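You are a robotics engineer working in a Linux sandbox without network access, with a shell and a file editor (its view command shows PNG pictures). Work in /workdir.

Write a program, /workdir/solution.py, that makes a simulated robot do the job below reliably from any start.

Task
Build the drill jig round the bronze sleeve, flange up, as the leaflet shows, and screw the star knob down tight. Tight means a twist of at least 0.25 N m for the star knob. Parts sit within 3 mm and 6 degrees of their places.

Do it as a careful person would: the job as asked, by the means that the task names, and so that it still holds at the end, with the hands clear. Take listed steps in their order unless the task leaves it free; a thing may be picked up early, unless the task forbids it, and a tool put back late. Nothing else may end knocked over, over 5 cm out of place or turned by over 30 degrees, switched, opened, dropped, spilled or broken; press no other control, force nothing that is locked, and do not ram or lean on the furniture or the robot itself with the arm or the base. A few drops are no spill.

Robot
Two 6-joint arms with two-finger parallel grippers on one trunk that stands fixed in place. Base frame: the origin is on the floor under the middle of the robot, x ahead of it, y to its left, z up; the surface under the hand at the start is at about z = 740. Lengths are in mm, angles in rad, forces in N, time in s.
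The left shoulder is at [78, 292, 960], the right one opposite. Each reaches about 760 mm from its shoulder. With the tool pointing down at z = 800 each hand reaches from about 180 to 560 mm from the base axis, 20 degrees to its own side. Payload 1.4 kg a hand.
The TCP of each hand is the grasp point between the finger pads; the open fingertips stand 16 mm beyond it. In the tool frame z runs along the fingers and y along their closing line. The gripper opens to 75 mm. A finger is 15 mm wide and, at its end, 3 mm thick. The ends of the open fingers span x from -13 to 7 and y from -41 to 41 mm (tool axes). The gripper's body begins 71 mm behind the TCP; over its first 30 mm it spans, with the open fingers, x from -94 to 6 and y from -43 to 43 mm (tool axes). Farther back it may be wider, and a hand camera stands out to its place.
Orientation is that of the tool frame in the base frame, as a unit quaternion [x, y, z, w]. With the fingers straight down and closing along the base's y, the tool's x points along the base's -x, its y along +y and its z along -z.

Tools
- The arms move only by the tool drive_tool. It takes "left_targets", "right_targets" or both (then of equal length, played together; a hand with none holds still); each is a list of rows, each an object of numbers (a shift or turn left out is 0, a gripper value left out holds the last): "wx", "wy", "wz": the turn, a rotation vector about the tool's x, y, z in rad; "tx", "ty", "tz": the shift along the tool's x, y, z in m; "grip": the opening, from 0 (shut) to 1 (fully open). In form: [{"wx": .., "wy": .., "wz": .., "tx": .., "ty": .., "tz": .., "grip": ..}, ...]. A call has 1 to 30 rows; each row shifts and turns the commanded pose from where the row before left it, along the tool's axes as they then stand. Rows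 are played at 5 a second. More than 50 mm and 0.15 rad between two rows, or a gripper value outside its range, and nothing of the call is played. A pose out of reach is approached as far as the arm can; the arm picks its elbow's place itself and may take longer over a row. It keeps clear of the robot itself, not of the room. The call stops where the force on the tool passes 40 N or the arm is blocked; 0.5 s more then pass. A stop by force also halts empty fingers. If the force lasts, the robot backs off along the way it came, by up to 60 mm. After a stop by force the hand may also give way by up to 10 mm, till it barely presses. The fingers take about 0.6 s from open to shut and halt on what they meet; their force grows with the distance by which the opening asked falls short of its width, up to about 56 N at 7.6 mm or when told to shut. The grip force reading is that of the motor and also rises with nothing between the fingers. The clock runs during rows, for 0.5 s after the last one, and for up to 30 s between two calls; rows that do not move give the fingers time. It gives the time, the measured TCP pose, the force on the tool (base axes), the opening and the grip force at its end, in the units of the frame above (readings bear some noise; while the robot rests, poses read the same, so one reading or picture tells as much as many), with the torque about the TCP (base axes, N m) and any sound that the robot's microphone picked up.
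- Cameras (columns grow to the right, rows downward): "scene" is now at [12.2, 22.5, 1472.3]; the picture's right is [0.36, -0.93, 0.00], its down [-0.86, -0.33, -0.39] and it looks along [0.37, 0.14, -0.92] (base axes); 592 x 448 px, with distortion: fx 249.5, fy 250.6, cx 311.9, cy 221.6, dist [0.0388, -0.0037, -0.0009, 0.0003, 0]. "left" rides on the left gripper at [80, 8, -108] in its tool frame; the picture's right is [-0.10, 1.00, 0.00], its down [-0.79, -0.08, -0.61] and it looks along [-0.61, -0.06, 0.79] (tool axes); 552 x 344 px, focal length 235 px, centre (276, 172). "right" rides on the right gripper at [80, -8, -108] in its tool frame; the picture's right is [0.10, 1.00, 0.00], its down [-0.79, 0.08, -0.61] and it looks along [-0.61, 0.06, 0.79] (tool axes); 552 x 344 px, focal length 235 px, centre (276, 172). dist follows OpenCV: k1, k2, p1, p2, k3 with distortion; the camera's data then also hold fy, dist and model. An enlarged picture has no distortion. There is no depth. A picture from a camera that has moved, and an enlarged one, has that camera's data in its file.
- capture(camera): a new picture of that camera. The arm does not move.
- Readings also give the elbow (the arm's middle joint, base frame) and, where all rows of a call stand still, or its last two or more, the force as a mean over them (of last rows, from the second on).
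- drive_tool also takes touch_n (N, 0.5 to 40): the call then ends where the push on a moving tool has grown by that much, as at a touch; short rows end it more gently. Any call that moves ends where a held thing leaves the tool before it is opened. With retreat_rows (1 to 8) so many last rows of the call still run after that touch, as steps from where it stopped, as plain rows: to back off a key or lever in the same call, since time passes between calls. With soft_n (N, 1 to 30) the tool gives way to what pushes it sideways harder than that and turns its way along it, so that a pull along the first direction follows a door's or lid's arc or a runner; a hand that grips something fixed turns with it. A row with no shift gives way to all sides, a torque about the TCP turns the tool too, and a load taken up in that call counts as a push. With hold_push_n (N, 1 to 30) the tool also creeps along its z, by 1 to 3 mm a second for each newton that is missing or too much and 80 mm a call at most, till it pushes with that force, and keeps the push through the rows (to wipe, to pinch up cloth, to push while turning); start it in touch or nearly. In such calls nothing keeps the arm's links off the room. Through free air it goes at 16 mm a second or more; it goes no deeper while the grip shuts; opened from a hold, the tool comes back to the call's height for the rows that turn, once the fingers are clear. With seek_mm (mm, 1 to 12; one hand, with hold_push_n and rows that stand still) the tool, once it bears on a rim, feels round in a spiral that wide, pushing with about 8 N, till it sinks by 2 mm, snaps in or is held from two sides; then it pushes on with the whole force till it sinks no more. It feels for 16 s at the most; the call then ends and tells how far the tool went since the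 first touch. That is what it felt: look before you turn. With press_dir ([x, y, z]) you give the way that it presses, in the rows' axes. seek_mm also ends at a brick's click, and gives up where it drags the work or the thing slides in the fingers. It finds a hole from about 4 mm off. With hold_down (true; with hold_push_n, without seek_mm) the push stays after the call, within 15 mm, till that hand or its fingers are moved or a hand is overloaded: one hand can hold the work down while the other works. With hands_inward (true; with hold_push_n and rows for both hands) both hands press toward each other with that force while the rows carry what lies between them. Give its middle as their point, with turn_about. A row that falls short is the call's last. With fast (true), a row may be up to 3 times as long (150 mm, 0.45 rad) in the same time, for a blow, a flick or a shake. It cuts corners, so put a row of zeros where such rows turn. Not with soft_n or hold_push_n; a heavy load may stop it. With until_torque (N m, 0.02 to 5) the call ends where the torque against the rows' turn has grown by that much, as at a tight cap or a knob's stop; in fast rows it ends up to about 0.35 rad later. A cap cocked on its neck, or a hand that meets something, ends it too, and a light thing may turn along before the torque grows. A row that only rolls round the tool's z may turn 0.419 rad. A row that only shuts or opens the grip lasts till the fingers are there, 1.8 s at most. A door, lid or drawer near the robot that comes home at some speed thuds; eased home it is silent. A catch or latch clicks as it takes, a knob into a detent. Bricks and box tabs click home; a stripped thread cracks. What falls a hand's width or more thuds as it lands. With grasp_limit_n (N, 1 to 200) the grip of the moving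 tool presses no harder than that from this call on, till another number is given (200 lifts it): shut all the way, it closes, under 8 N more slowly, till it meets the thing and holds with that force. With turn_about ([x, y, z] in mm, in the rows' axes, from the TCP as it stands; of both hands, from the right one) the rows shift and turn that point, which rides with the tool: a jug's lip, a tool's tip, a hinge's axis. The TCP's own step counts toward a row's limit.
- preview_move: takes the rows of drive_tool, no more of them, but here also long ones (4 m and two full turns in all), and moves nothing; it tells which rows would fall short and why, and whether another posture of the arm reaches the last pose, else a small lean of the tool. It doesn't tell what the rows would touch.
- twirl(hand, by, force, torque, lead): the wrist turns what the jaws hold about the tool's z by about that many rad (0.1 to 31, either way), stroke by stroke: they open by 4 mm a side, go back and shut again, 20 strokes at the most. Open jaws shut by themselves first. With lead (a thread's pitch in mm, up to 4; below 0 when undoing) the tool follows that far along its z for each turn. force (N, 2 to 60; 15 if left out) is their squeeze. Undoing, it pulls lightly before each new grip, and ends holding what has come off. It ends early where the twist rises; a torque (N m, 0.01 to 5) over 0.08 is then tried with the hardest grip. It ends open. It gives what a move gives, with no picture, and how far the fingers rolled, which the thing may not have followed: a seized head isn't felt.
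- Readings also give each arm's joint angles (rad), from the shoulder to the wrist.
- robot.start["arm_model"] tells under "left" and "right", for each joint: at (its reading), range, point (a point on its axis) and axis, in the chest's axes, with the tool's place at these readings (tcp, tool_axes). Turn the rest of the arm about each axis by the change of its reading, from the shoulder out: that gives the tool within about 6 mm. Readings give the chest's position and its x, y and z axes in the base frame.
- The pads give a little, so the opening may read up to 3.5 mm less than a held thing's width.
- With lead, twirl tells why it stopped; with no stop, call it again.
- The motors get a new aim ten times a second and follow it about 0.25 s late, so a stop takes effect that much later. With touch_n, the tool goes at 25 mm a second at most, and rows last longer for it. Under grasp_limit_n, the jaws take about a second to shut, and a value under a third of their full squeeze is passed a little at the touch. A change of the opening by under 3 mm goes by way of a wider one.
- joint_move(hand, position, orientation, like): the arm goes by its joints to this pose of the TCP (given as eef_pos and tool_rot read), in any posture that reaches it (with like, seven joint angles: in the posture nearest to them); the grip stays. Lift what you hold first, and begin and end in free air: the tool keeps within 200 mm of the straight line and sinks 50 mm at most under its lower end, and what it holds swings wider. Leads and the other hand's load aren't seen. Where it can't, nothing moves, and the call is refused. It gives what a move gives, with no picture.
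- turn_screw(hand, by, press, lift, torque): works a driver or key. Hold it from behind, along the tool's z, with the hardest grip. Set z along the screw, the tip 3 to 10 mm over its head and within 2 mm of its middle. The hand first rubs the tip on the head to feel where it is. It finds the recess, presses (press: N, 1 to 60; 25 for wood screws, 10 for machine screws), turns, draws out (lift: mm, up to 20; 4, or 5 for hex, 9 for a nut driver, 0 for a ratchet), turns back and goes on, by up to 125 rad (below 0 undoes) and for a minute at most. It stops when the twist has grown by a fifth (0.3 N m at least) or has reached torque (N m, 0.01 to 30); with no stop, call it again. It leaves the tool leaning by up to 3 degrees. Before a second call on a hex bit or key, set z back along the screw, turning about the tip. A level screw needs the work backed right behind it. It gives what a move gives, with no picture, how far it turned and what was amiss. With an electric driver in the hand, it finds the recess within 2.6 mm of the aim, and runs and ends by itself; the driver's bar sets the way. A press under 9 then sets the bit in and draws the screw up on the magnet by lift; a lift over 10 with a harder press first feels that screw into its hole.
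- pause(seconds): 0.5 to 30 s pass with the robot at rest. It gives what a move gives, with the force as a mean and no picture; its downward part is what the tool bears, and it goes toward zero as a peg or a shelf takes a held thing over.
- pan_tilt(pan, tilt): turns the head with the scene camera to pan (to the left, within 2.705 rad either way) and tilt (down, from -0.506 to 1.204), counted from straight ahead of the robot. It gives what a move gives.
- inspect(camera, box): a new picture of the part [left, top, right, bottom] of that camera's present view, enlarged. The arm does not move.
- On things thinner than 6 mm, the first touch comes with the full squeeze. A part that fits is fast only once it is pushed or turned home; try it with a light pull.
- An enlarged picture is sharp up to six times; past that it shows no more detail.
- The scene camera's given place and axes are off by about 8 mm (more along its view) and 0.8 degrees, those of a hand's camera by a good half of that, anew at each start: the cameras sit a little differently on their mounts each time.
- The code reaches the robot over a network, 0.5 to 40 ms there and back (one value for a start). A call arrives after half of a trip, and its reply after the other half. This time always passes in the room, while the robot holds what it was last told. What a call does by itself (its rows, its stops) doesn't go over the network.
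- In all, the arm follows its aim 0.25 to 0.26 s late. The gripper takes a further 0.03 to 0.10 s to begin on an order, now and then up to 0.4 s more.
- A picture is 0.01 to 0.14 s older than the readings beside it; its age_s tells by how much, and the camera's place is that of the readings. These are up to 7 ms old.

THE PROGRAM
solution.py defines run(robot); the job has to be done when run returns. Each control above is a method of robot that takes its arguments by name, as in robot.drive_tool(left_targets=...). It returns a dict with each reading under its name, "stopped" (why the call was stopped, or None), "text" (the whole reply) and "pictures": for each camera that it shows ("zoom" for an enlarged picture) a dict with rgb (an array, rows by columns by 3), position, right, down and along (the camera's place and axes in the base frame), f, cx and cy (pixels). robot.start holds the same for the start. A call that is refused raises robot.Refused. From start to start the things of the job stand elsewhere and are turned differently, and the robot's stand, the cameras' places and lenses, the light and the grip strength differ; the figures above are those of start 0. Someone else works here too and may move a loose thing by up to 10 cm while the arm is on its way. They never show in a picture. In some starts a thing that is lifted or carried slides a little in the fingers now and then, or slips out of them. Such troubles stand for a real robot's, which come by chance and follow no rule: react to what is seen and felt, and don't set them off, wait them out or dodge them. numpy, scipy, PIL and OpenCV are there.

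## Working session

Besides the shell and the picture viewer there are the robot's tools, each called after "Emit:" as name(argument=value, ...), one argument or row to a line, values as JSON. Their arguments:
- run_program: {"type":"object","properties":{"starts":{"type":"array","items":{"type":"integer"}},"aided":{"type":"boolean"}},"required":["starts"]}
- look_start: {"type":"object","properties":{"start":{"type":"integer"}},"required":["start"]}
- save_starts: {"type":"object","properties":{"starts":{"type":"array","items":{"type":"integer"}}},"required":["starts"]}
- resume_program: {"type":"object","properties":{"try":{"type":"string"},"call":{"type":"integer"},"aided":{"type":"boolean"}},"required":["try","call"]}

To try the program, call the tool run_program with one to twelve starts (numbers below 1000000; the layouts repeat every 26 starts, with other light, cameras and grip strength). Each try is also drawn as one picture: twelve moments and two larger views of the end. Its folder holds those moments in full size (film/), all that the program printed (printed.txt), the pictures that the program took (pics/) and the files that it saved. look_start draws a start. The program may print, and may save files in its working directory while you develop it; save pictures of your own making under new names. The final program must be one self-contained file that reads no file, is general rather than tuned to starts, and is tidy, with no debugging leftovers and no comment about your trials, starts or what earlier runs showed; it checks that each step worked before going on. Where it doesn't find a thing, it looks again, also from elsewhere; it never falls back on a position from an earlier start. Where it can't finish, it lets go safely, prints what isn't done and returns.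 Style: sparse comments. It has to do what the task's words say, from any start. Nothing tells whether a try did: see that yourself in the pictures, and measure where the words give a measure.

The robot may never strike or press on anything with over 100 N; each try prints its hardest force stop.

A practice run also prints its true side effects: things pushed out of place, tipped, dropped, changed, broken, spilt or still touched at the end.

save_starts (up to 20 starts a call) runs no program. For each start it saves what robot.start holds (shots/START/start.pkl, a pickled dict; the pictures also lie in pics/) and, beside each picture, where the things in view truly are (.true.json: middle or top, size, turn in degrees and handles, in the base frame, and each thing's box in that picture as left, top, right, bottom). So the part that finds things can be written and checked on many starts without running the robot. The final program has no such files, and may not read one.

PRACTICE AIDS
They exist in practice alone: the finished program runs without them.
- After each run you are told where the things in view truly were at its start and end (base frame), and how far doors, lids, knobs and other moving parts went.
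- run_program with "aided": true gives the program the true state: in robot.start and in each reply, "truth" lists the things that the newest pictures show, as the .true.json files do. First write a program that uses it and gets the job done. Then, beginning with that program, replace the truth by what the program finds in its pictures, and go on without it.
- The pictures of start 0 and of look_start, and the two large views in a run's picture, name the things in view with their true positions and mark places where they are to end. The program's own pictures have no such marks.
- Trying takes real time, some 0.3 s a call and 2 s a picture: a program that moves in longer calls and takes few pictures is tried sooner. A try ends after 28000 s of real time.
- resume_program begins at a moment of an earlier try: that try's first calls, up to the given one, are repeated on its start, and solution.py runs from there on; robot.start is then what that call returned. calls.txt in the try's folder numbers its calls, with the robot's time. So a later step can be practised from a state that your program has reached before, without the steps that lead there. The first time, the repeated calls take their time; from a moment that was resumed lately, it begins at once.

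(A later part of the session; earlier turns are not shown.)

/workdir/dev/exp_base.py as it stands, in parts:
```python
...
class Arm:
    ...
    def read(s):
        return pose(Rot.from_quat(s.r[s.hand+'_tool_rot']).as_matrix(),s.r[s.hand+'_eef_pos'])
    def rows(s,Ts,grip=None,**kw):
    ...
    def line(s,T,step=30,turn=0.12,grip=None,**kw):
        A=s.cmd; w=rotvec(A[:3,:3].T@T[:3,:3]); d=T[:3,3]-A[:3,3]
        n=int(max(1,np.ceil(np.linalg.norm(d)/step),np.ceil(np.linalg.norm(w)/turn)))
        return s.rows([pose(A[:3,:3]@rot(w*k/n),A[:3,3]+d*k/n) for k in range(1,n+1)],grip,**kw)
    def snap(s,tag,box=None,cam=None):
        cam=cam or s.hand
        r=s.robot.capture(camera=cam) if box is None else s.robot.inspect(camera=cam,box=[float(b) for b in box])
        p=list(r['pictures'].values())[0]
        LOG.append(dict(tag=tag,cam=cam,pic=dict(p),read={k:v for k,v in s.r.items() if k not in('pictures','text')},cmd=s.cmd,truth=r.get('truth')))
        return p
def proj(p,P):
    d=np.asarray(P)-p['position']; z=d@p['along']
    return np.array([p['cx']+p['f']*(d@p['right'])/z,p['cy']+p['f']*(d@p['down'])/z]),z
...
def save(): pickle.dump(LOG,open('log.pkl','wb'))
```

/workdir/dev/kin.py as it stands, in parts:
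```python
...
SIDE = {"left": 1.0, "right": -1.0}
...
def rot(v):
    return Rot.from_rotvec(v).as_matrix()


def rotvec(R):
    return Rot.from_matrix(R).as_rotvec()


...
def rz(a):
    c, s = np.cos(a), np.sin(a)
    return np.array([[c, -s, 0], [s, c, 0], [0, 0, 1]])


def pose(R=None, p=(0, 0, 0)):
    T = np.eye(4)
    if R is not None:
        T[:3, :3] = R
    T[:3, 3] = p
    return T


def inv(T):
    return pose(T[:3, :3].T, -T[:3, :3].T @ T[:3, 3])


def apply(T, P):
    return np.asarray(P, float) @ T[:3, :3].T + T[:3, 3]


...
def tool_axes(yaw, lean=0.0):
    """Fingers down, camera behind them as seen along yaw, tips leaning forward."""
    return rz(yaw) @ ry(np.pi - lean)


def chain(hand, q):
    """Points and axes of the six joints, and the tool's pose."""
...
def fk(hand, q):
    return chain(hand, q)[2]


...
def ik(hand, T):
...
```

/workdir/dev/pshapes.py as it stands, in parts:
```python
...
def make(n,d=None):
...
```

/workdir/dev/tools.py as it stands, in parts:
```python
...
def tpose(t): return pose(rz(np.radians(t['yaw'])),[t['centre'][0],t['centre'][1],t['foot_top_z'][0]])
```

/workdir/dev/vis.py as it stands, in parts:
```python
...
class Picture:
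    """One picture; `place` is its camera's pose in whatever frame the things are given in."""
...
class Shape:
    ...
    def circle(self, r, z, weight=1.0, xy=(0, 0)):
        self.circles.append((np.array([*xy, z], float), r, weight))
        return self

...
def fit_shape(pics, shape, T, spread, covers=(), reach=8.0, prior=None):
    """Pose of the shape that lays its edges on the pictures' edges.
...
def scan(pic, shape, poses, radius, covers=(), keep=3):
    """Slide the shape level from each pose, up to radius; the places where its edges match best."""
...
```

```bash
cd /workdir/dev; cat > err1.py <<'E'
import sys
for f in ['kin','vis','tools','pshapes']: exec(open(f+'.py').read())
for n,d in json.load(open('dims.json')).items(): DIM[n].update(d)
DIM['base']['rc']=6.5
s=make('base'); OUT=[]
for run in sys.argv[1:]:
    st=run.split('start')[1]
    t=[t for t in json.load(open(f'../shots/{st}/pics/000_scene.true.json'))['things'] if t['name']=='jig base'][0]; T=tpose(t)
    for e in pickle.load(open(run+'/log.pkl','rb')):
        if e['tag']=='fingers': continue
        p=Picture(e['pic']); best=None; h=e['cam']
        for sc,U in scan(p,s,[T@pose(rz(a),[0,0,z]) for z in (-10,0,10) for a in (-.06,0,.06)],35):
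            f=fit_shape([p],s,U,[20,20,10,.08,.08,.08],reach=12)
            if best is None or f.support>best.support: best=f
        Rd=pose(Rot.from_quat(e['read'][h+'_tool_rot']).as_matrix(),e['read'][h+'_eef_pos'])
        OUT.append(dict(run=run,h=h,tag=e['tag'],cam=p.place,fit=best.T,sup=best.support,T=T,read=Rd,cmd=e['cmd'],F=e['read'][h+'_contact_force'],M=e['read'][h+'_torque'],ja=e['read'][h+'_joint angles']))
pickle.dump(OUT,open('err1.pkl','wb'))
for o in OUT[:56]:
    E=o['T']@inv(o['fit']); 
    print(o['h'][0],o['tag'],'%.2f'%o['sup'],'dp',(E@o['read'])[:3,3]-o['read'][:3,3],'rot',np.degrees(rotvec(E[:3,:3])),'q-cmd mrad',((ik(o['h'],o['read'])-ik(o['h'],o['cmd']))*1000).round(0))
E
time python3 err1.py $(ls -d ../runs/* | tail -3)
```

```text
l pose 0.79 dp [-3.42  1.06 -2.24] rot [ 0.62  0.13 -1.39] q-cmd mrad [ -2.  -6. -13.  13.   7.   1.]
l rev0+1 0.78 dp [-3.54  1.3  -2.69] rot [ 0.7   0.07 -1.27] q-cmd mrad [ 4. -6. -9. 11.  6.  3.]
l rev0-1 0.80 dp [-4.17 -0.29 -2.6 ] rot [ 0.74  0.08 -1.8 ] q-cmd mrad [-6. -4. -8. 11.  5.  0.]
l rev1+1 0.76 dp [-4.24  0.13 -2.97] rot [ 0.73  0.18 -1.61] q-cmd mrad [-4. 13. -6.  9.  2. -3.]
l rev1-1 0.78 dp [-4.23  0.31 -2.64] rot [ 0.72  0.06 -1.68] q-cmd mrad [ 1. -9. -4.  7.  2.  1.]
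l rev2+1 0.74 dp [-4.13  0.49 -3.23] rot [ 0.79  0.28 -1.55] q-cmd mrad [ 1. -7. 10.  8.  3.  3.]
l rev2-1 0.79 dp [-4.    0.4  -2.63] rot [ 0.82  0.05 -1.66] q-cmd mrad [  1.  -5. -12.   7.   4.   3.]
l rev3+1 0.76 dp [-3.71  1.13 -2.49] rot [ 0.7   0.23 -1.44] q-cmd mrad [-4. -8. -3. 10.  1.  1.]
l rev3-1 0.81 dp [-3.61  0.17 -2.64] rot [ 0.75 -0.   -1.62] q-cmd mrad [-0. -6. -3. -7.  1.  2.]
l rev4+1 0.80 dp [-3.91 -0.17 -2.7 ] rot [ 0.68  0.08 -1.59] q-cmd mrad [ 2. -3. -4. -3.  9.  4.]
l rev4-1 0.77 dp [-3.59  0.67 -2.7 ] rot [ 0.85  0.05 -1.55] q-cmd mrad [ 2. -5. -1. -6. -3.  4.]
l rev5+1 0.78 dp [-3.18  1.02 -2.39] rot [ 0.67  0.07 -1.67] q-cmd mrad [-3. -2. -3. -3. -8.  4.]
l rev5-1 0.77 dp [-3.77  0.54 -2.5 ] rot [ 0.77  0.09 -1.6 ] q-cmd mrad [ 1. -2. -3. -4. -6. -9.]
l pose 0.80 dp [ 1.16  1.68 -2.55] rot [ 0.81 -0.81 -1.21] q-cmd mrad [  8. -11.  14. -10.  11.  -3.]
l pose 0.84 dp [-1.8  -0.75 -3.85] rot [ 0.92  0.43 -1.37] q-cmd mrad [  6.   8.  -5. -13.  10.   6.]
l pose 0.79 dp [-1.36  1.2  -2.22] rot [ 0.8  -0.1  -1.52] q-cmd mrad [ -3. -11.  13.  -9. -11.  -8.]
l pose 0.84 dp [-4.27 -0.08 -2.95] rot [ 0.89  0.09 -1.71] q-cmd mrad [ -1.  12. -14.  12.  -5.  11.]
l pose 0.82 dp [-3.35  0.32 -2.97] rot [ 0.46 -0.38 -1.66] q-cmd mrad [  0. -15.  20.   0.  -7.  -7.]
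l pose 0.79 dp [-1.15  1.18 -3.62] rot [ 0.5  -0.31 -1.31] q-cmd mrad [  8. -10.  10.  -9.  11.  -8.]
l pose 0.82 dp [ 0.8   1.29 -2.42] rot [ 0.95 -0.91 -1.58] q-cmd mrad [ -4.  14.  -4.  -5. -12. -10.]
l pose 0.82 dp [-3.04  1.7  -2.82] rot [ 1.01  0.33 -1.43] q-cmd mrad [ -0.  10.  -7. -10.   3.   4.]
l pose 0.83 dp [-1.87  0.27 -3.38] rot [ 0.59 -0.33 -1.62] q-cmd mrad [  2.  -6.   9.  -8. -13.  -0.]
l pose 0.77 dp [-2.46  0.65 -2.58] rot [ 0.34 -0.24 -1.63] q-cmd mrad [ -2. -15.  16. -12.   4.  -6.]
l pose 0.80 dp [ 1.71  1.55 -2.84] rot [ 0.9  -0.52 -1.32] q-cmd mrad [ 7. 14. -8.  6. 10. -5.]
l pose 0.83 dp [-2.96  1.19 -2.74] rot [ 1.24  0.41 -1.79] q-cmd mrad [-5.  3.  4.  2.  4.  2.]
l pose 0.84 dp [-2.69 -0.38 -2.75] rot [ 0.72  0.22 -1.78] q-cmd mrad [ -4. -21.  26. -22. -14.   6.]
l pose 0.81 dp [-2.18  2.7  -3.45] rot [ 1.5   0.11 -1.05] q-cmd mrad [  4.   5.  -0.   6.   6. -14.]
l pose 0.82 dp [-1.38  1.78 -1.97] rot [ 1.12 -0.52 -1.55] q-cmd mrad [-11. -15.   3. -18. -17. -17.]
r pose 0.82 dp [ 1.47 -9.35  2.94] rot [-1.47 -0.11  3.93] q-cmd mrad [-2.  3. -9. 11. -7.  8.]
r rev0+1 0.83 dp [-0.35 -7.45  2.84] rot [-1.55 -0.13  4.27] q-cmd mrad [ 4.  1. -0.  6. -7. -1.]
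r rev0-1 0.82 dp [ 2.14 -9.53  2.91] rot [-1.43 -0.18  3.9 ] q-cmd mrad [-4.  6. -6. 11. -6.  0.]
r rev1+1 0.82 dp [ 2.06 -9.05  2.49] rot [-1.53 -0.09  3.98] q-cmd mrad [-3. 15. -4.  7. -8.  2.]
r rev1-1 0.83 dp [ 1.76 -9.24  3.17] rot [-1.5  -0.24  4.02] q-cmd mrad [ -0. -16.  -2.   6.  -1.   5.]
r rev2+1 0.82 dp [ 1.57 -9.17  2.95] rot [-1.51 -0.16  4.03] q-cmd mrad [-0. -9.  3.  6. -0.  0.]
r rev2-1 0.83 dp [ 1.33 -8.54  3.35] rot [-1.46 -0.37  4.03] q-cmd mrad [ -1.  -6. -22.  10.   2.   1.]
r rev3+1 0.82 dp [ 0.99 -9.09  3.13] rot [-1.56 -0.15  4.02] q-cmd mrad [  0.  -7. -11.  12.   1.  -0.]
r rev3-1 0.82 dp [ 1.4  -8.89  3.01] rot [-1.54 -0.31  4.01] q-cmd mrad [ -0.  -4. -13.  -5.  -1.  -1.]
r rev4+1 0.83 dp [ 1.87 -9.22  2.78] rot [-1.59 -0.36  3.96] q-cmd mrad [ 1. -4. -9. -3.  8.  2.]
r rev4-1 0.82 dp [ 1.02 -8.87  3.07] rot [-1.46 -0.27  4.06] q-cmd mrad [ -1.  -2. -12.   3. -10.   0.]
r rev5+1 0.83 dp [ 0.76 -8.83  3.21] rot [-1.4  -0.25  3.83] q-cmd mrad [-1. -2. -2.  3. -6.  7.]
r rev5-1 0.83 dp [ 0.41 -8.37  2.76] rot [-1.51 -0.24  4.15] q-cmd mrad [-2. -3. -3.  5. -3. -3.]
r pose 0.80 dp [ 6.45 -9.9   2.14] rot [-1.31 -0.7   3.96] q-cmd mrad [ -3.  17. -10. -11.   5.   7.]
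r pose 0.77 dp [-1.45 -4.49  4.07] rot [-1.41 -0.    4.51] q-cmd mrad [  7. -12.  12.  -7.  -5.  -3.]
r pose 0.78 dp [ 2.68 -3.43  4.59] rot [-0.3  -0.35  4.43] q-cmd mrad [  4.  27. -21.   8.   1.  -4.]
r pose 0.79 dp [ 0.15 -6.91  2.08] rot [-2.02  0.19  3.99] q-cmd mrad [ -5.  26. -23.  25. -12.   8.]
r pose 0.81 dp [-0.23 -8.88  2.26] rot [-1.86 -0.84  3.93] q-cmd mrad [  5. -13.   8.  12.   6.   7.]
r pose 0.79 dp [-0.47 -7.71  0.96] rot [-2.38  0.04  4.  ] q-cmd mrad [ -3.  20. -21.  21.  -9. -11.]
r pose 0.80 dp [-2.05 -3.91  2.73] rot [-1.88 -0.62  4.37] q-cmd mrad [ 3. -6. -3.  8.  2. -9.]
r pose 0.81 dp [  1.91 -11.17  -0.16] rot [-2.05 -0.95  3.35] q-cmd mrad [ -5.  18. -13.  18.  -9.   4.]
r pose 0.80 dp [  1.77 -10.66  -0.47] rot [-1.77 -1.31  3.89] q-cmd mrad [ 0. 13. -5.  8. -2.  4.]
r pose 0.82 dp [ 1.43 -9.1   2.05] rot [-1.32 -1.06  4.17] q-cmd mrad [  3. -14.  14. -10.   3. -12.]
r pose 0.80 dp [ 8.24 -6.36  3.81] rot [-0.19 -0.78  4.06] q-cmd mrad [  5.  -3. -11.   4.   5.   3.]
r pose 0.76 dp [ 6.56 -8.7   2.77] rot [-1.21  0.    4.12] q-cmd mrad [ -6.  13.  13. -13. -14. -12.]
r pose 0.74 dp [ 0.43 -6.39  1.48] rot [-2.64  0.54  3.8 ] q-cmd mrad [ -5.  -9.   0.  -3. -13. -12.]
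r pose 0.81 dp [ 1.89 -8.29  2.18] rot [-1.55 -0.29  4.09] q-cmd mrad [  1.  20. -15.  11.   2.   3.]
r pose 0.77 dp [ 1.43 -9.81  0.97] rot [-2.42 -0.48  4.09] q-cmd mrad [ -6. -17.  15.  12. -12. -10.]
real	0m57.380s
user	0m58.267s
sys	0m1.589s
```

```bash
cd /workdir/dev; ls; cat dims.json; cat > err2.py <<'E'
import sys
for f in ['kin','vis','tools']: exec(open(f+'.py').read())
from scipy.optimize import least_squares
O=pickle.load(open('err1.pkl','rb'))
def grav(h,q):
    P,A,T=chain(h,q)
    ms=[(1.5,(P[1]+P[2])/2),(1.0,(P[2]+P[3])/2),(0.4,P[3]),(0.35,P[4]),(0.7,apply(T,[-40,0,-90]))]
    first=[0,0,1,3,4,4]
    return np.array([sum(A[j]@np.cross(c-P[j],[0,0,-9.81*m])/1000 for m,c in ms[first[j]:]) for j in range(6)])
for run in sorted({o['run'] for o in O}):
  for h in SIDE:
    D=[o for o in O if o['run']==run and o['h']==h and o['sup']>0.6]
    X0=np.mean([inv(o['read'])@o['cam'] for o in D],0); X0[:3,:3]=Rot.from_matrix(X0[:3,:3]).as_matrix()
    sd=np.std([(inv(o['read'])@o['cam'])[:3,3] for o in D],0)
    for mode in ('off','off+flex','off+flex+play'):
      for src in ('cam',):
        def f(x,show=False):
            r=[]
            for o in D:
                Rd=o['cam']@inv(X0) if src=='cam' else o['read']
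                q=ik(h,Rd); qq=q+x[:6]*.02
                if 'flex' in mode: qq=qq+x[15:21]*grav(h,q)*.004
                if 'play' in mode: qq=qq+x[21:27]*.002*np.tanh((q-ik(h,o['cmd']))/.003)
                C=fk(h,qq)@X0@pose(rot(x[9:12]*.006),x[6:9]*3)
                B=o['T']@pose(rz(x[14]*.005),[x[12]*.3,x[13]*.3,0])
                E=inv(inv(C)@B)@(inv(o['cam'])@o['fit'])
                r+=[(apply(E,[0,0,100])-[0,0,100])/.3,rotvec(E[:3,:3])/.0015]
            r=np.concatenate(r)
            return r.reshape(-1,6) if show else np.r_[r,x]
        s=least_squares(f,np.zeros(27)); r=f(s.x,True); x=s.x
        print(run[-6:],h[0],len(D),mode,'res mm',r[:,:3].std(0)*.3,'deg',np.degrees(r[:,3:].std(0)*.0015))
    print('    off deg',np.degrees(x[:6]*.02),'mount',x[6:9]*3,np.degrees(x[9:12]*.006),'flex',x[15:21]*4,'play',x[21:]*2)
  print(X0.round(4),sd) if run.endswith('start0') else None
E
time python3 err2.py
```

```text
cal.py
dims.json
e1.py
e2.py
e3.py
e4.py
err1.pkl
err1.py
exp_base.py
kin.py
mont.py
pshapes.py
t.py
tools.py
vis.py
{"ring": {"c": 0.6, "b": 10.2, "bc": 1.0}, "sleeve": {"r": 16.8, "zf": 49, "c": 1, "b": 9.7, "bc": 1.3, "cb": 0.2}, "bush": {"R": 8.5, "r": 5.3, "z": 11.6, "c": 0.7, "b": 2.5, "bc": 1.5, "cb": 0.2}, "collar": {"R": 12, "c": 0.6, "b": 5.3, "bc": 1.2}, "plate": {"cut": 8, "c": 0.6, "hx": 56, "hr": 6.3, "bx": 22.2, "br": 5.0, "cr": 5.4, "hc": 1.3}, "knob": {"r0": 21, "a": 2, "a2": 0, "z": 13.1, "c": 1, "hub": 11.8, "b": 5.3, "bc": 0.5}, "base": {"h": 20, "cut": 12.0, "c": 0.6, "hx": 56, "hr": 6.2, "hc": 1.0, "R": 9.6, "zs": 87.5, "zc": 91, "rc": 4, "r": 5, "tc": 1.2, "cb": 0.8, "zt": 131.6}, "pillar": {"R": 10.5, "z0": 12.5, "z1": 87, "r": 6, "c": 1.5, "sc": 1.1}, "holder": {"cut": 3.7, "hr": 5.7, "c": 1.5}}start0 l 28 off res mm [0.6  0.74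 0.45] deg [0.14 0.14 0.18]
start0 l 28 off+flex res mm [0.61 0.65 0.42] deg [0.13 0.12 0.18]
start0 l 28 off+flex+play res mm [0.45 0.46 0.36] deg [0.11 0.1  0.11]
    off deg [-0.37 -0.35  0.54 -0.77 -0.69  1.87] mount [-0.15  0.38 -1.54] [0.33 0.04 0.25] flex [ 0.    0.63  1.54  8.14 -0.98 -0.04] play [2.92 1.25 0.33 1.29 1.16 1.44]
start0 r 28 off res mm [0.85 0.92 0.82] deg [0.18 0.17 0.17]
start0 r 28 off+flex res mm [0.8  0.92 0.73] deg [0.18 0.16 0.17]
start0 r 28 off+flex+play res mm [0.5  0.58 0.55] deg [0.13 0.1  0.1 ]
    off deg [-0.73  1.72 -0.74  0.15 -0.23 -4.23] mount [  2.55   4.45 -11.05] [-0.1   0.14 -0.46] flex [-0.   -1.22  2.69  1.84  7.69 -0.06] play [4.01 1.11 1.09 0.11 2.77 1.98]
[[   0.1    -0.79   -0.61   79.88]
 [   1.      0.08    0.06   -7.53]
 [  -0.     -0.61    0.79 -108.35]
 [   0.      0.      0.      1.  ]] [0.22 0.2  0.21]
start1 l 28 off res mm [0.83 0.74 0.87] deg [0.21 0.17 0.15]
start1 l 28 off+flex res mm [0.87 0.56 0.59] deg [0.19 0.19 0.15]
start1 l 28 off+flex+play res mm [0.59 0.48 0.58] deg [0.18 0.14 0.09]
    off deg [ 1.   -1.84  1.98 -1.44  2.29 -2.79] mount [-0.84 -2.41  2.05] [-0.22  0.18 -0.15] flex [-0.    2.69 -0.05 10.5  -0.51 -0.03] play [ 1.66  1.39 -0.44  1.43  1.52  1.79]
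start1 r 27 off res mm [1.12 1.07 0.98] deg [0.64 0.58 0.28]
start1 r 27 off+flex res mm [1.07 1.05 0.95] deg [0.63 0.55 0.28]
start1 r 27 off+flex+play res mm [0.86 0.94 0.98] deg [0.6  0.55 0.2 ]
    off deg [ 1.44 -2.13  1.99 -6.2   0.73 -0.98] mount [-2.35  5.43 -3.71] [-0.01 -0.66 -0.54] flex [ -0.     1.37   6.65 -26.1   -0.31  -0.05] play [ 3.08  0.96  0.39 -0.67  0.91  1.64]
start3 l 12 off res mm [0.7  1.68 0.97] deg [0.29 0.17 0.12]
start3 l 12 off+flex res mm [0.66 1.65 0.51] deg [0.29 0.24 0.12]
start3 l 12 off+flex+play res mm [0.77 1.19 0.31] deg [0.25 0.22 0.13]
    off deg [-0.24  3.53 -2.58  3.91 -3.07 -1.46] mount [ 1.87 -1.67  0.05] [-0.36  0.45  0.11] flex [ 0.   -2.44 -1.9   7.48 -6.42 -0.09] play [ 3.99  1.06 -0.27  0.8   2.76  1.69]
start3 r 28 off res mm [0.76 0.74 0.71] deg [0.11 0.11 0.13]
start3 r 28 off+flex res mm [0.78 0.74 0.67] deg [0.11 0.1  0.13]
start3 r 28 off+flex+play res mm [0.45 0.42 0.63] deg [0.09 0.07 0.07]
    off deg [-0.8   1.27 -1.24  1.33 -0.18  0.6 ] mount [ 1.21 -0.39  2.36] [ 0.13 -0.31 -0.21] flex [ 0.   -0.37  2.99 -1.12 -4.77  0.25] play [ 2.91  1.19 -0.22 -0.23  1.97  1.68]
real	1m31.890s
user	1m31.743s
sys	0m0.124s
```

```bash
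cd /workdir/dev; cat > e5.py <<'E'
def run(robot):
    h='left'; a=Arm(robot,h); rng=np.random.default_rng(0)
    G=pose(tool_axes(-0.5,0.15),[340,120,960]); a.line(G); q0=ik(h,G)
    Q=lambda: ik(h,a.read())
    st=np.array([2,4,4,3,3,3])*1e-3; ramp=[]
    k=0
    for s in [1]*12+[-1]*20+[1]*12:
        k+=s; a.rows([fk(h,q0+k*st)]); ramp.append([k*st,Q()-q0])
    d=np.array([5,13,13,9,8,7])*1e-3
    res={}
    for name,amps,rep in [('none',[],1),('fast2',np.linspace(2.5,.5,12),1),('fast4',np.linspace(4,.8,14),1),('slow',np.linspace(1.8,.5,8),2),('slow2',np.linspace(2.4,.6,12),2)]:
        e=[]
        for t in range(6):
            dq=rng.choice([-1,1],6)*np.array([.03,.05,.05,.04,.04,.04])
            a.rows([fk(h,q0+dq)]*2+[fk(h,q0+dq*.5),G])
            if len(amps): a.rows([fk(h,q0+d*[1,1,-1,1,1,1]*A*(-1)**i) for i,A in enumerate(amps) for _ in range(rep)]+[G])
            e.append(np.r_[(Q()-q0)*1000,a.read()[:3,3]-G[:3,3]])
        print(name,'rms',np.sqrt((np.array(e)**2).mean(0)))
    pickle.dump(ramp,open('ramp.pkl','wb'))
E
cat kin.py exp_base.py e5.py > ../solution.py
```

```text
(no output)
```

Emit:
run_program(
  starts=[0,3],
)

```text
start 0: the program crashed; ended at 64 s after 62 calls; force stops 0; side effects: none; picture: runs/009_start0/film.png
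truly, at the start (base frame, mm): jig base middle [319.0, 145.0, 814.0], turned -171.0 degrees; rest ring middle [464.0, 63.0, 746.0], turned 159.0 degrees; bronze sleeve middle [504.0, 238.0, 771.0], turned -69.0 degrees; guide pillar middle [529.0, -174.0, 796.0], turned -92.0 degrees; drill bush middle [327.0, -195.0, 752.0], turned -138.0 degrees; guide pillar middle [526.0, -230.0, 796.0], turned -92.0 degrees; drill bush middle [402.0, 7.0, 752.0], turned 160.0 degrees; bush plate middle [433.0, 356.0, 746.0], turned -41.0 degrees; clamping collar middle [368.0, -50.0, 753.0], turned -83.0 degrees; star knob middle [600.0, -243.0, 753.0], turned 175.0 degrees; pillar holder middle [525.0, -258.0, 750.0], turned -92.0 degrees
truly, at the end (base frame, mm): jig base middle [319.0, 145.0, 814.0], turned -171.0 degrees; rest ring middle [464.0, 63.0, 746.0], turned 159.0 degrees; bronze sleeve middle [504.0, 238.0, 771.0], turned -69.0 degrees; guide pillar middle [529.0, -174.0, 796.0], turned -92.0 degrees; drill bush middle [327.0, -195.0, 752.0], turned -138.0 degrees; guide pillar middle [526.0, -230.0, 796.0], turned -92.0 degrees; drill bush middle [402.0, 7.0, 752.0], turned 160.0 degrees; bush plate middle [433.0, 356.0, 746.0], turned -41.0 degrees; clamping collar middle [368.0, -50.0, 753.0], turned -83.0 degrees; star knob middle [600.0, -243.0, 753.0], turned 175.0 degrees; pillar holder middle [525.0, -258.0, 750.0], turned -92.0 degrees
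none rms [ 5.44 14.93 10.81  7.13  9.63  7.7   2.67  2.75  6.48]
Traceback (most recent call last):
  File "solution.py", line 163, in run
    a.rows([fk(h,q0+dq)]*2+[fk(h,q0+dq*.5),G])
    ~~~~~~^^^^^^^^^^^^^^^^^^^^^^^^^^^^^^^^^^^^
  File "solution.py", line 123, in rows
    s.r=s.robot.drive_tool(**{s.hand+'_targets':rows[i:i+30]},**kw)
        ~~~~~~~~~~~~~~~~~~^^^^^^^^^^^^^^^^^^^^^^^^^^^^^^^^^^^^^^^^^
Refused: row 1 steps farther than a row can; nothing moved

start 3: the program crashed; ended at 64 s after 62 calls; force stops 0; side effects: none; picture: runs/009_start3/film.png
truly, at the start (base frame, mm): jig base middle [437.0, 110.0, 814.0], turned -175.0 degrees; rest ring middle [284.0, 372.0, 746.0], turned 130.0 degrees; guide pillar middle [494.0, -25.0, 796.0], turned -86.0 degrees; drill bush middle [594.0, 103.0, 752.0], turned -163.0 degrees; guide pillar middle [498.0, -81.0, 796.0], turned -86.0 degrees; drill bush middle [428.0, -10.0, 752.0], turned -56.0 degrees; bush plate middle [393.0, 528.0, 746.0], turned -79.0 degrees; clamping collar middle [510.0, 228.0, 753.0], turned -126.0 degrees; star knob middle [307.0, -33.0, 753.0], turned -55.0 degrees; pillar holder middle [500.0, -109.0, 750.0], turned -86.0 degrees
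truly, at the end (base frame, mm): jig base middle [437.0, 110.0, 814.0], turned -175.0 degrees; rest ring middle [284.0, 372.0, 746.0], turned 130.0 degrees; bronze sleeve middle [509.0, 446.0, 771.0], turned -134.0 degrees; guide pillar middle [494.0, -25.0, 796.0], turned -86.0 degrees; drill bush middle [594.0, 103.0, 752.0], turned -163.0 degrees; guide pillar middle [498.0, -81.0, 796.0], turned -86.0 degrees; drill bush middle [428.0, -10.0, 752.0], turned -56.0 degrees; bush plate middle [393.0, 528.0, 746.0], turned -79.0 degrees; clamping collar middle [510.0, 228.0, 753.0], turned -126.0 degrees; star knob middle [307.0, -33.0, 753.0], turned -55.0 degrees; pillar holder middle [500.0, -109.0, 750.0], turned -86.0 degrees; leaflet middle [747.0, 173.0, 873.0], turned -96.0 degrees
none rms [ 6.6  14.98  9.62 13.48 10.45  5.62  2.32  3.12  5.83]
Traceback (most recent call last):
  File "solution.py", line 163, in run
    a.rows([fk(h,q0+dq)]*2+[fk(h,q0+dq*.5),G])
    ~~~~~~^^^^^^^^^^^^^^^^^^^^^^^^^^^^^^^^^^^^
  File "solution.py", line 123, in rows
    s.r=s.robot.drive_tool(**{s.hand+'_targets':rows[i:i+30]},**kw)
        ~~~~~~~~~~~~~~~~~~^^^^^^^^^^^^^^^^^^^^^^^^^^^^^^^^^^^^^^^^^
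Refused: row 1 steps farther than a row can; nothing moved
```

```bash
cd /workdir/dev; cat > t.py <<'E'
import pickle,glob,numpy as np,cv2
im=np.full((600,1800,3),255,'u1')
for r,run in enumerate(sorted(glob.glob('../runs/*'))[-2:]):
    print(open(run+'/printed.txt').read())
    R=np.array(pickle.load(open(run+'/ramp.pkl','rb')))*1000
    for j in range(6):
        s=140/np.abs(R[:,0,j]).max(); o=np.array([150+300*j,150+300*r])
        P=(np.c_[R[:,0,j],-R[:,1,j]]*s+o).astype('i4')
        cv2.line(im,tuple(o+[-140,140]),tuple(o+[140,-140]),(200,200,200)); cv2.polylines(im,[P],False,(200,0,0))
        for p in P: cv2.circle(im,tuple(p),2,(0,0,200),-1)
        cv2.putText(im,'J%d +-%.0f mrad'%(j+1,140/s),tuple(o+[-140,-120]),0,.5,(0,0,0))
cv2.imwrite('../pics/a.png',im)
E
python3 t.py
```

```text
none rms [ 5.44 14.93 10.81  7.13  9.63  7.7   2.67  2.75  6.48]
Traceback (most recent call last):
  File "solution.py", line 163, in run
    a.rows([fk(h,q0+dq)]*2+[fk(h,q0+dq*.5),G])
    ~~~~~~^^^^^^^^^^^^^^^^^^^^^^^^^^^^^^^^^^^^
  File "solution.py", line 123, in rows
    s.r=s.robot.drive_tool(**{s.hand+'_targets':rows[i:i+30]},**kw)
        ~~~~~~~~~~~~~~~~~~^^^^^^^^^^^^^^^^^^^^^^^^^^^^^^^^^^^^^^^^^
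Refused: row 1 steps farther than a row can; nothing moved
Traceback (most recent call last):
  File "/workdir/dev/t.py", line 5, in <module>
    R=np.array(pickle.load(open(run+'/ramp.pkl','rb')))*1000
                           ~~~~^^^^^^^^^^^^^^^^^^^^^^
FileNotFoundError: [Errno 2] No such file or directory: '../runs/009_start0/ramp.pkl'
```

View /workdir/pics/a.png

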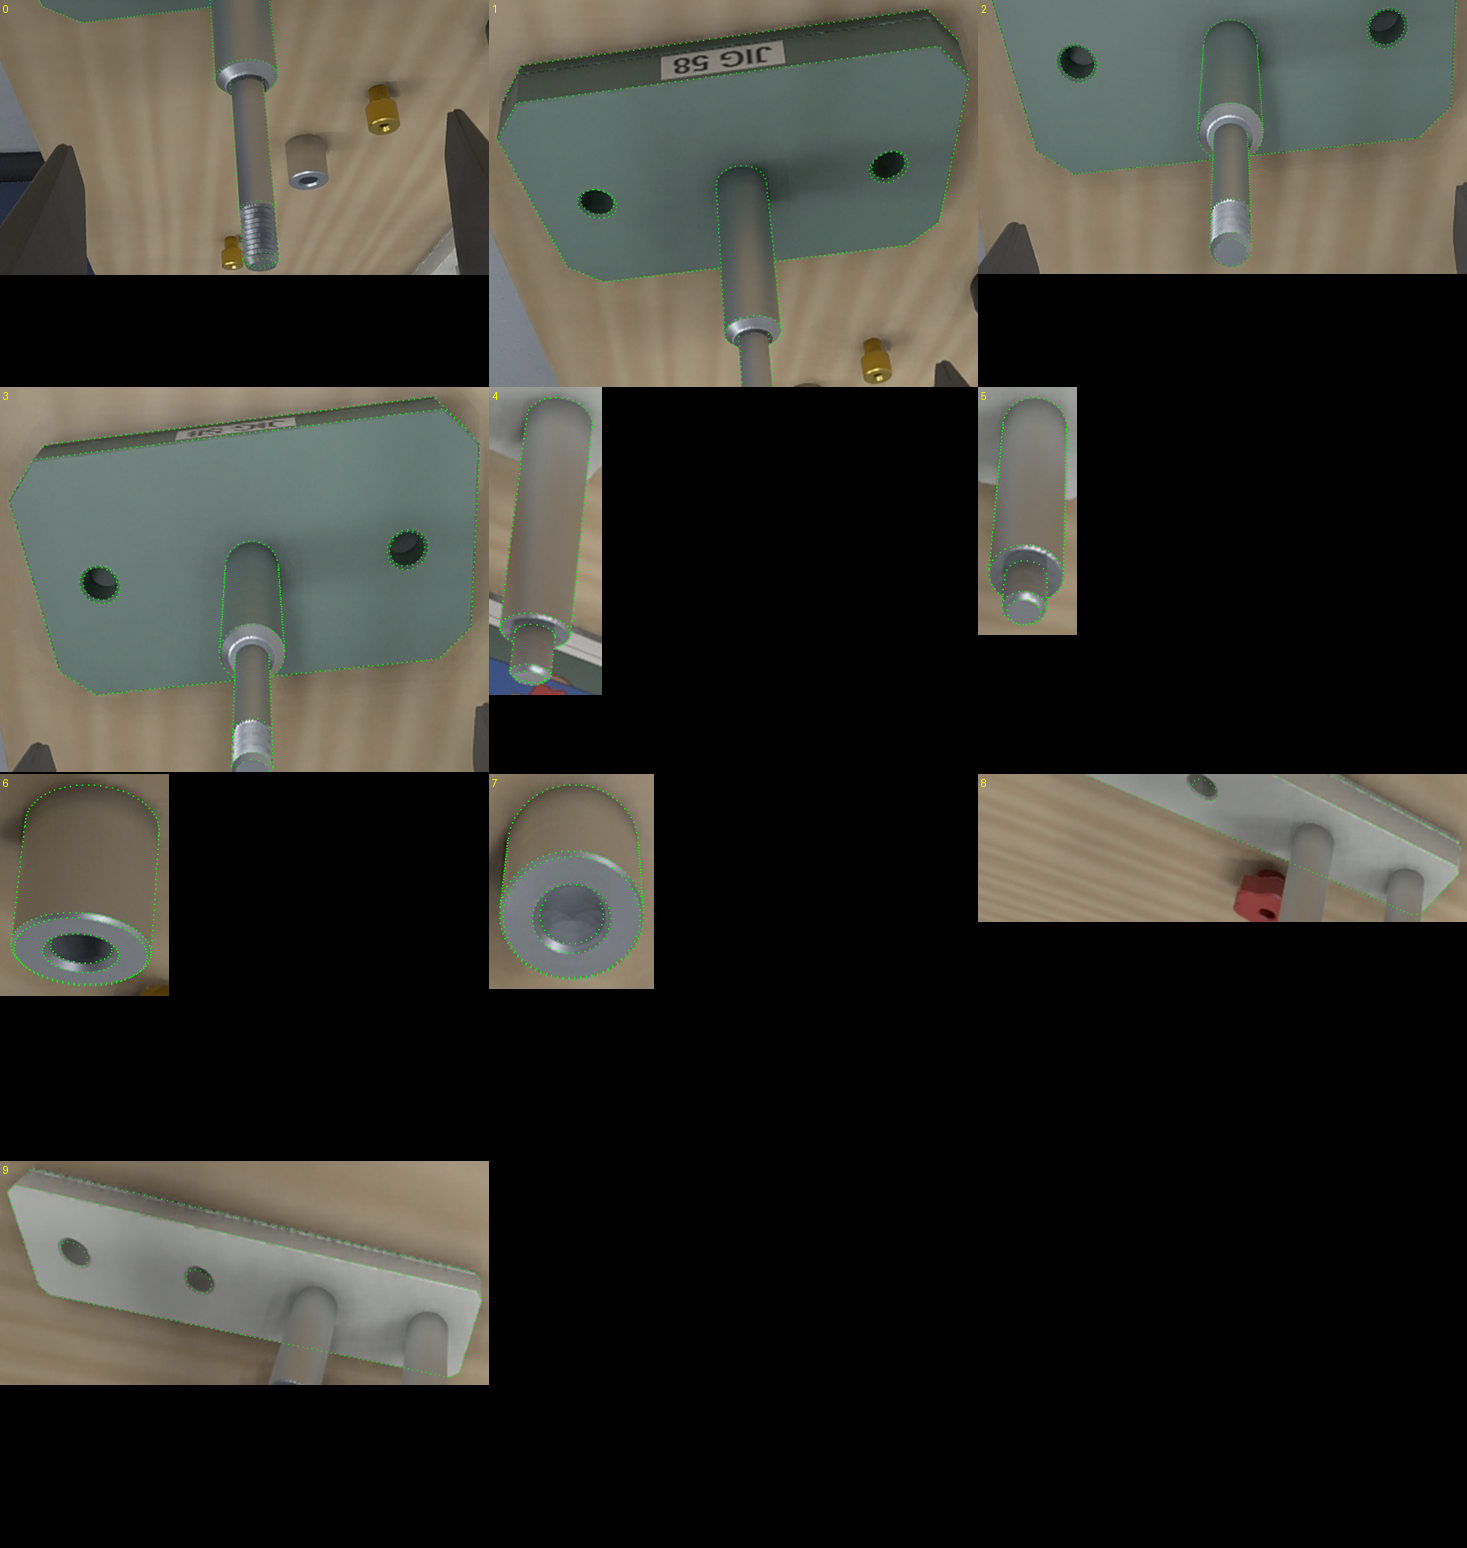

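```bash
cd /workdir/dev; sed -i 's/a.rows(\[fk(h,q0+dq)\]\*2+\[fk(h,q0+dq\*.5),G\])/a.rows([fk(h,q0+dq*k) for k in (.5,1,1,.66,.33,0)])/' e5.py; cat kin.py exp_base.py e5.py > ../solution.py
```

```text
(no output)
```

Emit:
run_program(
  starts=[0,3],
  aided=true,
)

```text
start 0: the program ran to its end; ended at 183 s after 99 calls; force stops 0; side effects: none; picture: runs/010_start0/film.png
truly, at the start (base frame, mm): jig base middle [319.0, 145.0, 814.0], turned -171.0 degrees; rest ring middle [464.0, 63.0, 746.0], turned 159.0 degrees; bronze sleeve middle [504.0, 238.0, 771.0], turned -69.0 degrees; guide pillar middle [529.0, -174.0, 796.0], turned -92.0 degrees; drill bush middle [327.0, -195.0, 752.0], turned -138.0 degrees; guide pillar middle [526.0, -230.0, 796.0], turned -92.0 degrees; drill bush middle [402.0, 7.0, 752.0], turned 160.0 degrees; bush plate middle [433.0, 356.0, 746.0], turned -41.0 degrees; clamping collar middle [368.0, -50.0, 753.0], turned -83.0 degrees; star knob middle [600.0, -243.0, 753.0], turned 175.0 degrees; pillar holder middle [525.0, -258.0, 750.0], turned -92.0 degrees
truly, at the end (base frame, mm): jig base middle [319.0, 145.0, 814.0], turned -171.0 degrees; rest ring middle [464.0, 63.0, 746.0], turned 159.0 degrees; bronze sleeve middle [504.0, 238.0, 771.0], turned -69.0 degrees; guide pillar middle [529.0, -174.0, 796.0], turned -92.0 degrees; drill bush middle [327.0, -195.0, 752.0], turned -138.0 degrees; guide pillar middle [526.0, -230.0, 796.0], turned -92.0 degrees; drill bush middle [402.0, 7.0, 752.0], turned 160.0 degrees; bush plate middle [433.0, 356.0, 746.0], turned -41.0 degrees; clamping collar middle [368.0, -50.0, 753.0], turned -83.0 degrees; star knob middle [600.0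, -243.0, 753.0], turned 175.0 degrees; pillar holder middle [525.0, -258.0, 750.0], turned -92.0 degrees
none rms [ 4.94 13.85  8.12  7.09 10.82  7.4   2.44  2.13  5.79]
fast2 rms [1.31 5.79 2.62 2.29 1.88 2.93 0.52 0.66 1.62]
fast4 rms [1.67 6.67 2.86 4.13 2.46 1.68 0.95 0.61 1.97]
slow rms [2.86 6.69 4.74 6.11 1.76 0.57 1.51 0.38 2.19]
slow2 rms [2.62 3.18 3.18 7.1  2.26 4.4  1.49 0.32 1.37]

start 3: the program ran to its end; ended at 182 s after 99 calls; force stops 0; side effects: none; picture: runs/010_start3/film.png
truly, at the start (base frame, mm): jig base middle [437.0, 110.0, 814.0], turned -175.0 degrees; rest ring middle [284.0, 372.0, 746.0], turned 130.0 degrees; guide pillar middle [494.0, -25.0, 796.0], turned -86.0 degrees; drill bush middle [594.0, 103.0, 752.0], turned -163.0 degrees; guide pillar middle [498.0, -81.0, 796.0], turned -86.0 degrees; drill bush middle [428.0, -10.0, 752.0], turned -56.0 degrees; bush plate middle [393.0, 528.0, 746.0], turned -79.0 degrees; clamping collar middle [510.0, 228.0, 753.0], turned -126.0 degrees; star knob middle [307.0, -33.0, 753.0], turned -55.0 degrees; pillar holder middle [500.0, -109.0, 750.0], turned -86.0 degrees
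truly, at the end (base frame, mm): jig base middle [437.0, 110.0, 814.0], turned -175.0 degrees; rest ring middle [284.0, 372.0, 746.0], turned 130.0 degrees; bronze sleeve middle [509.0, 446.0, 771.0], turned -134.0 degrees; guide pillar middle [494.0, -25.0, 796.0], turned -86.0 degrees; drill bush middle [594.0, 103.0, 752.0], turned -163.0 degrees; guide pillar middle [498.0, -81.0, 796.0], turned -86.0 degrees; drill bush middle [428.0, -10.0, 752.0], turned -56.0 degrees; bush plate middle [393.0, 528.0, 746.0], turned -79.0 degrees; clamping collar middle [510.0, 228.0, 753.0], turned -126.0 degrees; star knob middle [307.0, -33.0, 753.0], turned -55.0 degrees; pillar holder middle [500.0, -109.0, 750.0], turned -86.0 degrees; leaflet middle [747.0, 173.0, 873.0], turned -96.0 degrees
none rms [ 6.97 13.7  10.55  8.99 10.14  7.16  2.61  3.32  5.83]
fast2 rms [1.43 2.57 3.9  3.8  2.09 2.58 0.64 0.29 1.58]
fast4 rms [1.8  7.16 5.6  5.01 1.84 2.74 1.12 0.63 2.25]
slow rms [2.78 3.21 4.98 7.33 2.36 1.96 1.6  0.63 1.69]
slow2 rms [2.18 3.07 8.18 8.48 3.73 3.71 1.14 0.87 2.49]
```

```bash
cd /workdir/dev; python3 t.py >/dev/null; ls -la ../pics/a.png
```

```text
-rw-r--r-- 1 agent agent 52081 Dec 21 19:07 ../pics/a.png
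```

View /workdir/pics/a.png

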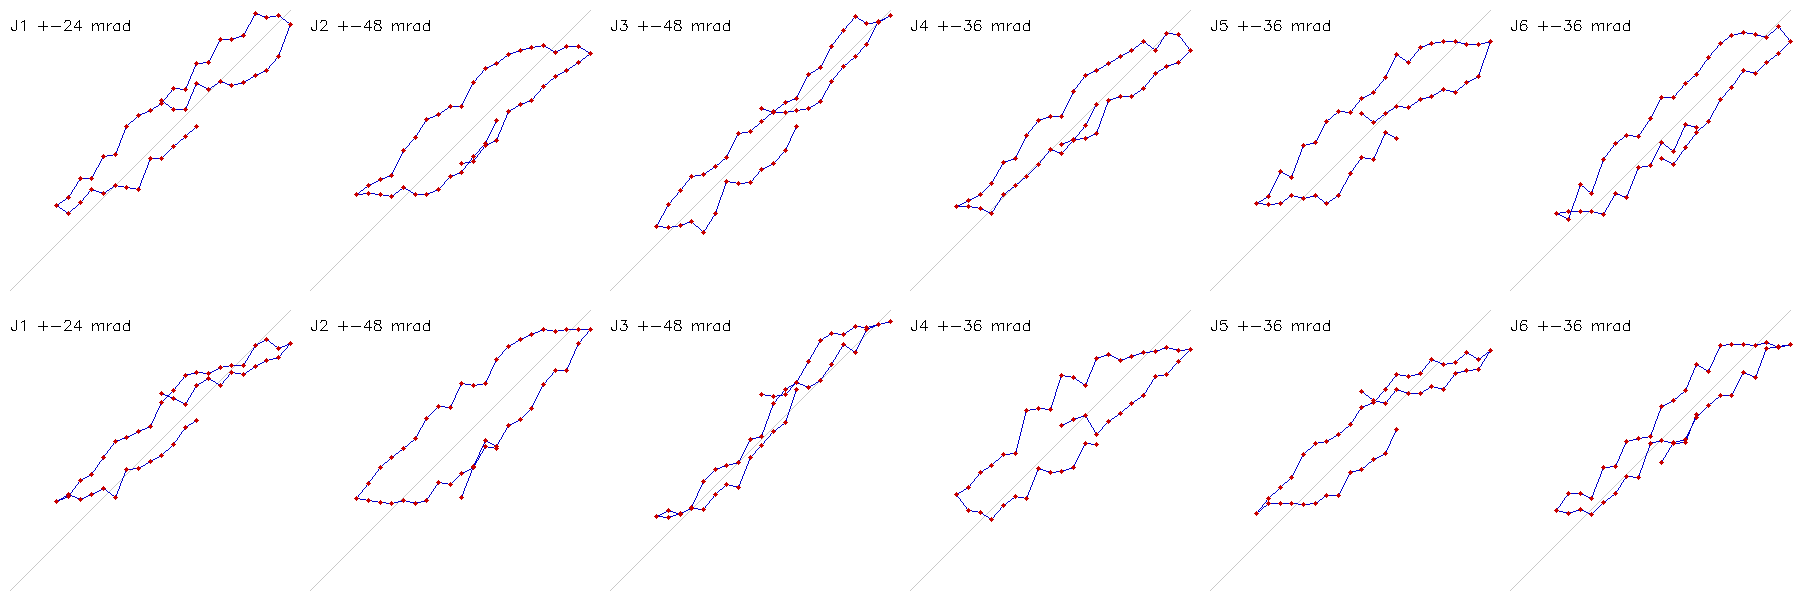

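```bash
cd /workdir/dev; cat > e6.py <<'E'
def run(robot):
    A={h:Arm(robot,h) for h in SIDE}
    for h,a in A.items():
        a.line(pose(tool_axes(0.0,0.0),[290,300*SIDE[h],970]))
        for g in (.25,.6,1):
            a.rows([a.cmd]*2,grip=g); a.snap('fingers',[176,115,376,240])
        a.line(pose(tool_axes(0.5*SIDE[h],0.1),[210,450*SIDE[h],1000]))
    robot.pan_tilt(pan=0.1,tilt=1.0)
    p=a.snap('wide',[10,10,582,438],cam='scene')
    p=a.snap('raw',cam='scene')
    for x in (330,610):
        for y in (-370,-80,210,500):
            uv=np.array([proj(p,[x+i*165,y+j*175,750])[0] for i in(-1,1) for j in (-1,1)])
            lo=np.maximum(uv.min(0),0); hi=np.minimum(uv.max(0),[592,448])
            a.snap('tile',[*lo,*hi],cam='scene')
    save()
E
cat kin.py exp_base.py e6.py > ../solution.py
```

```text
(no output)
```

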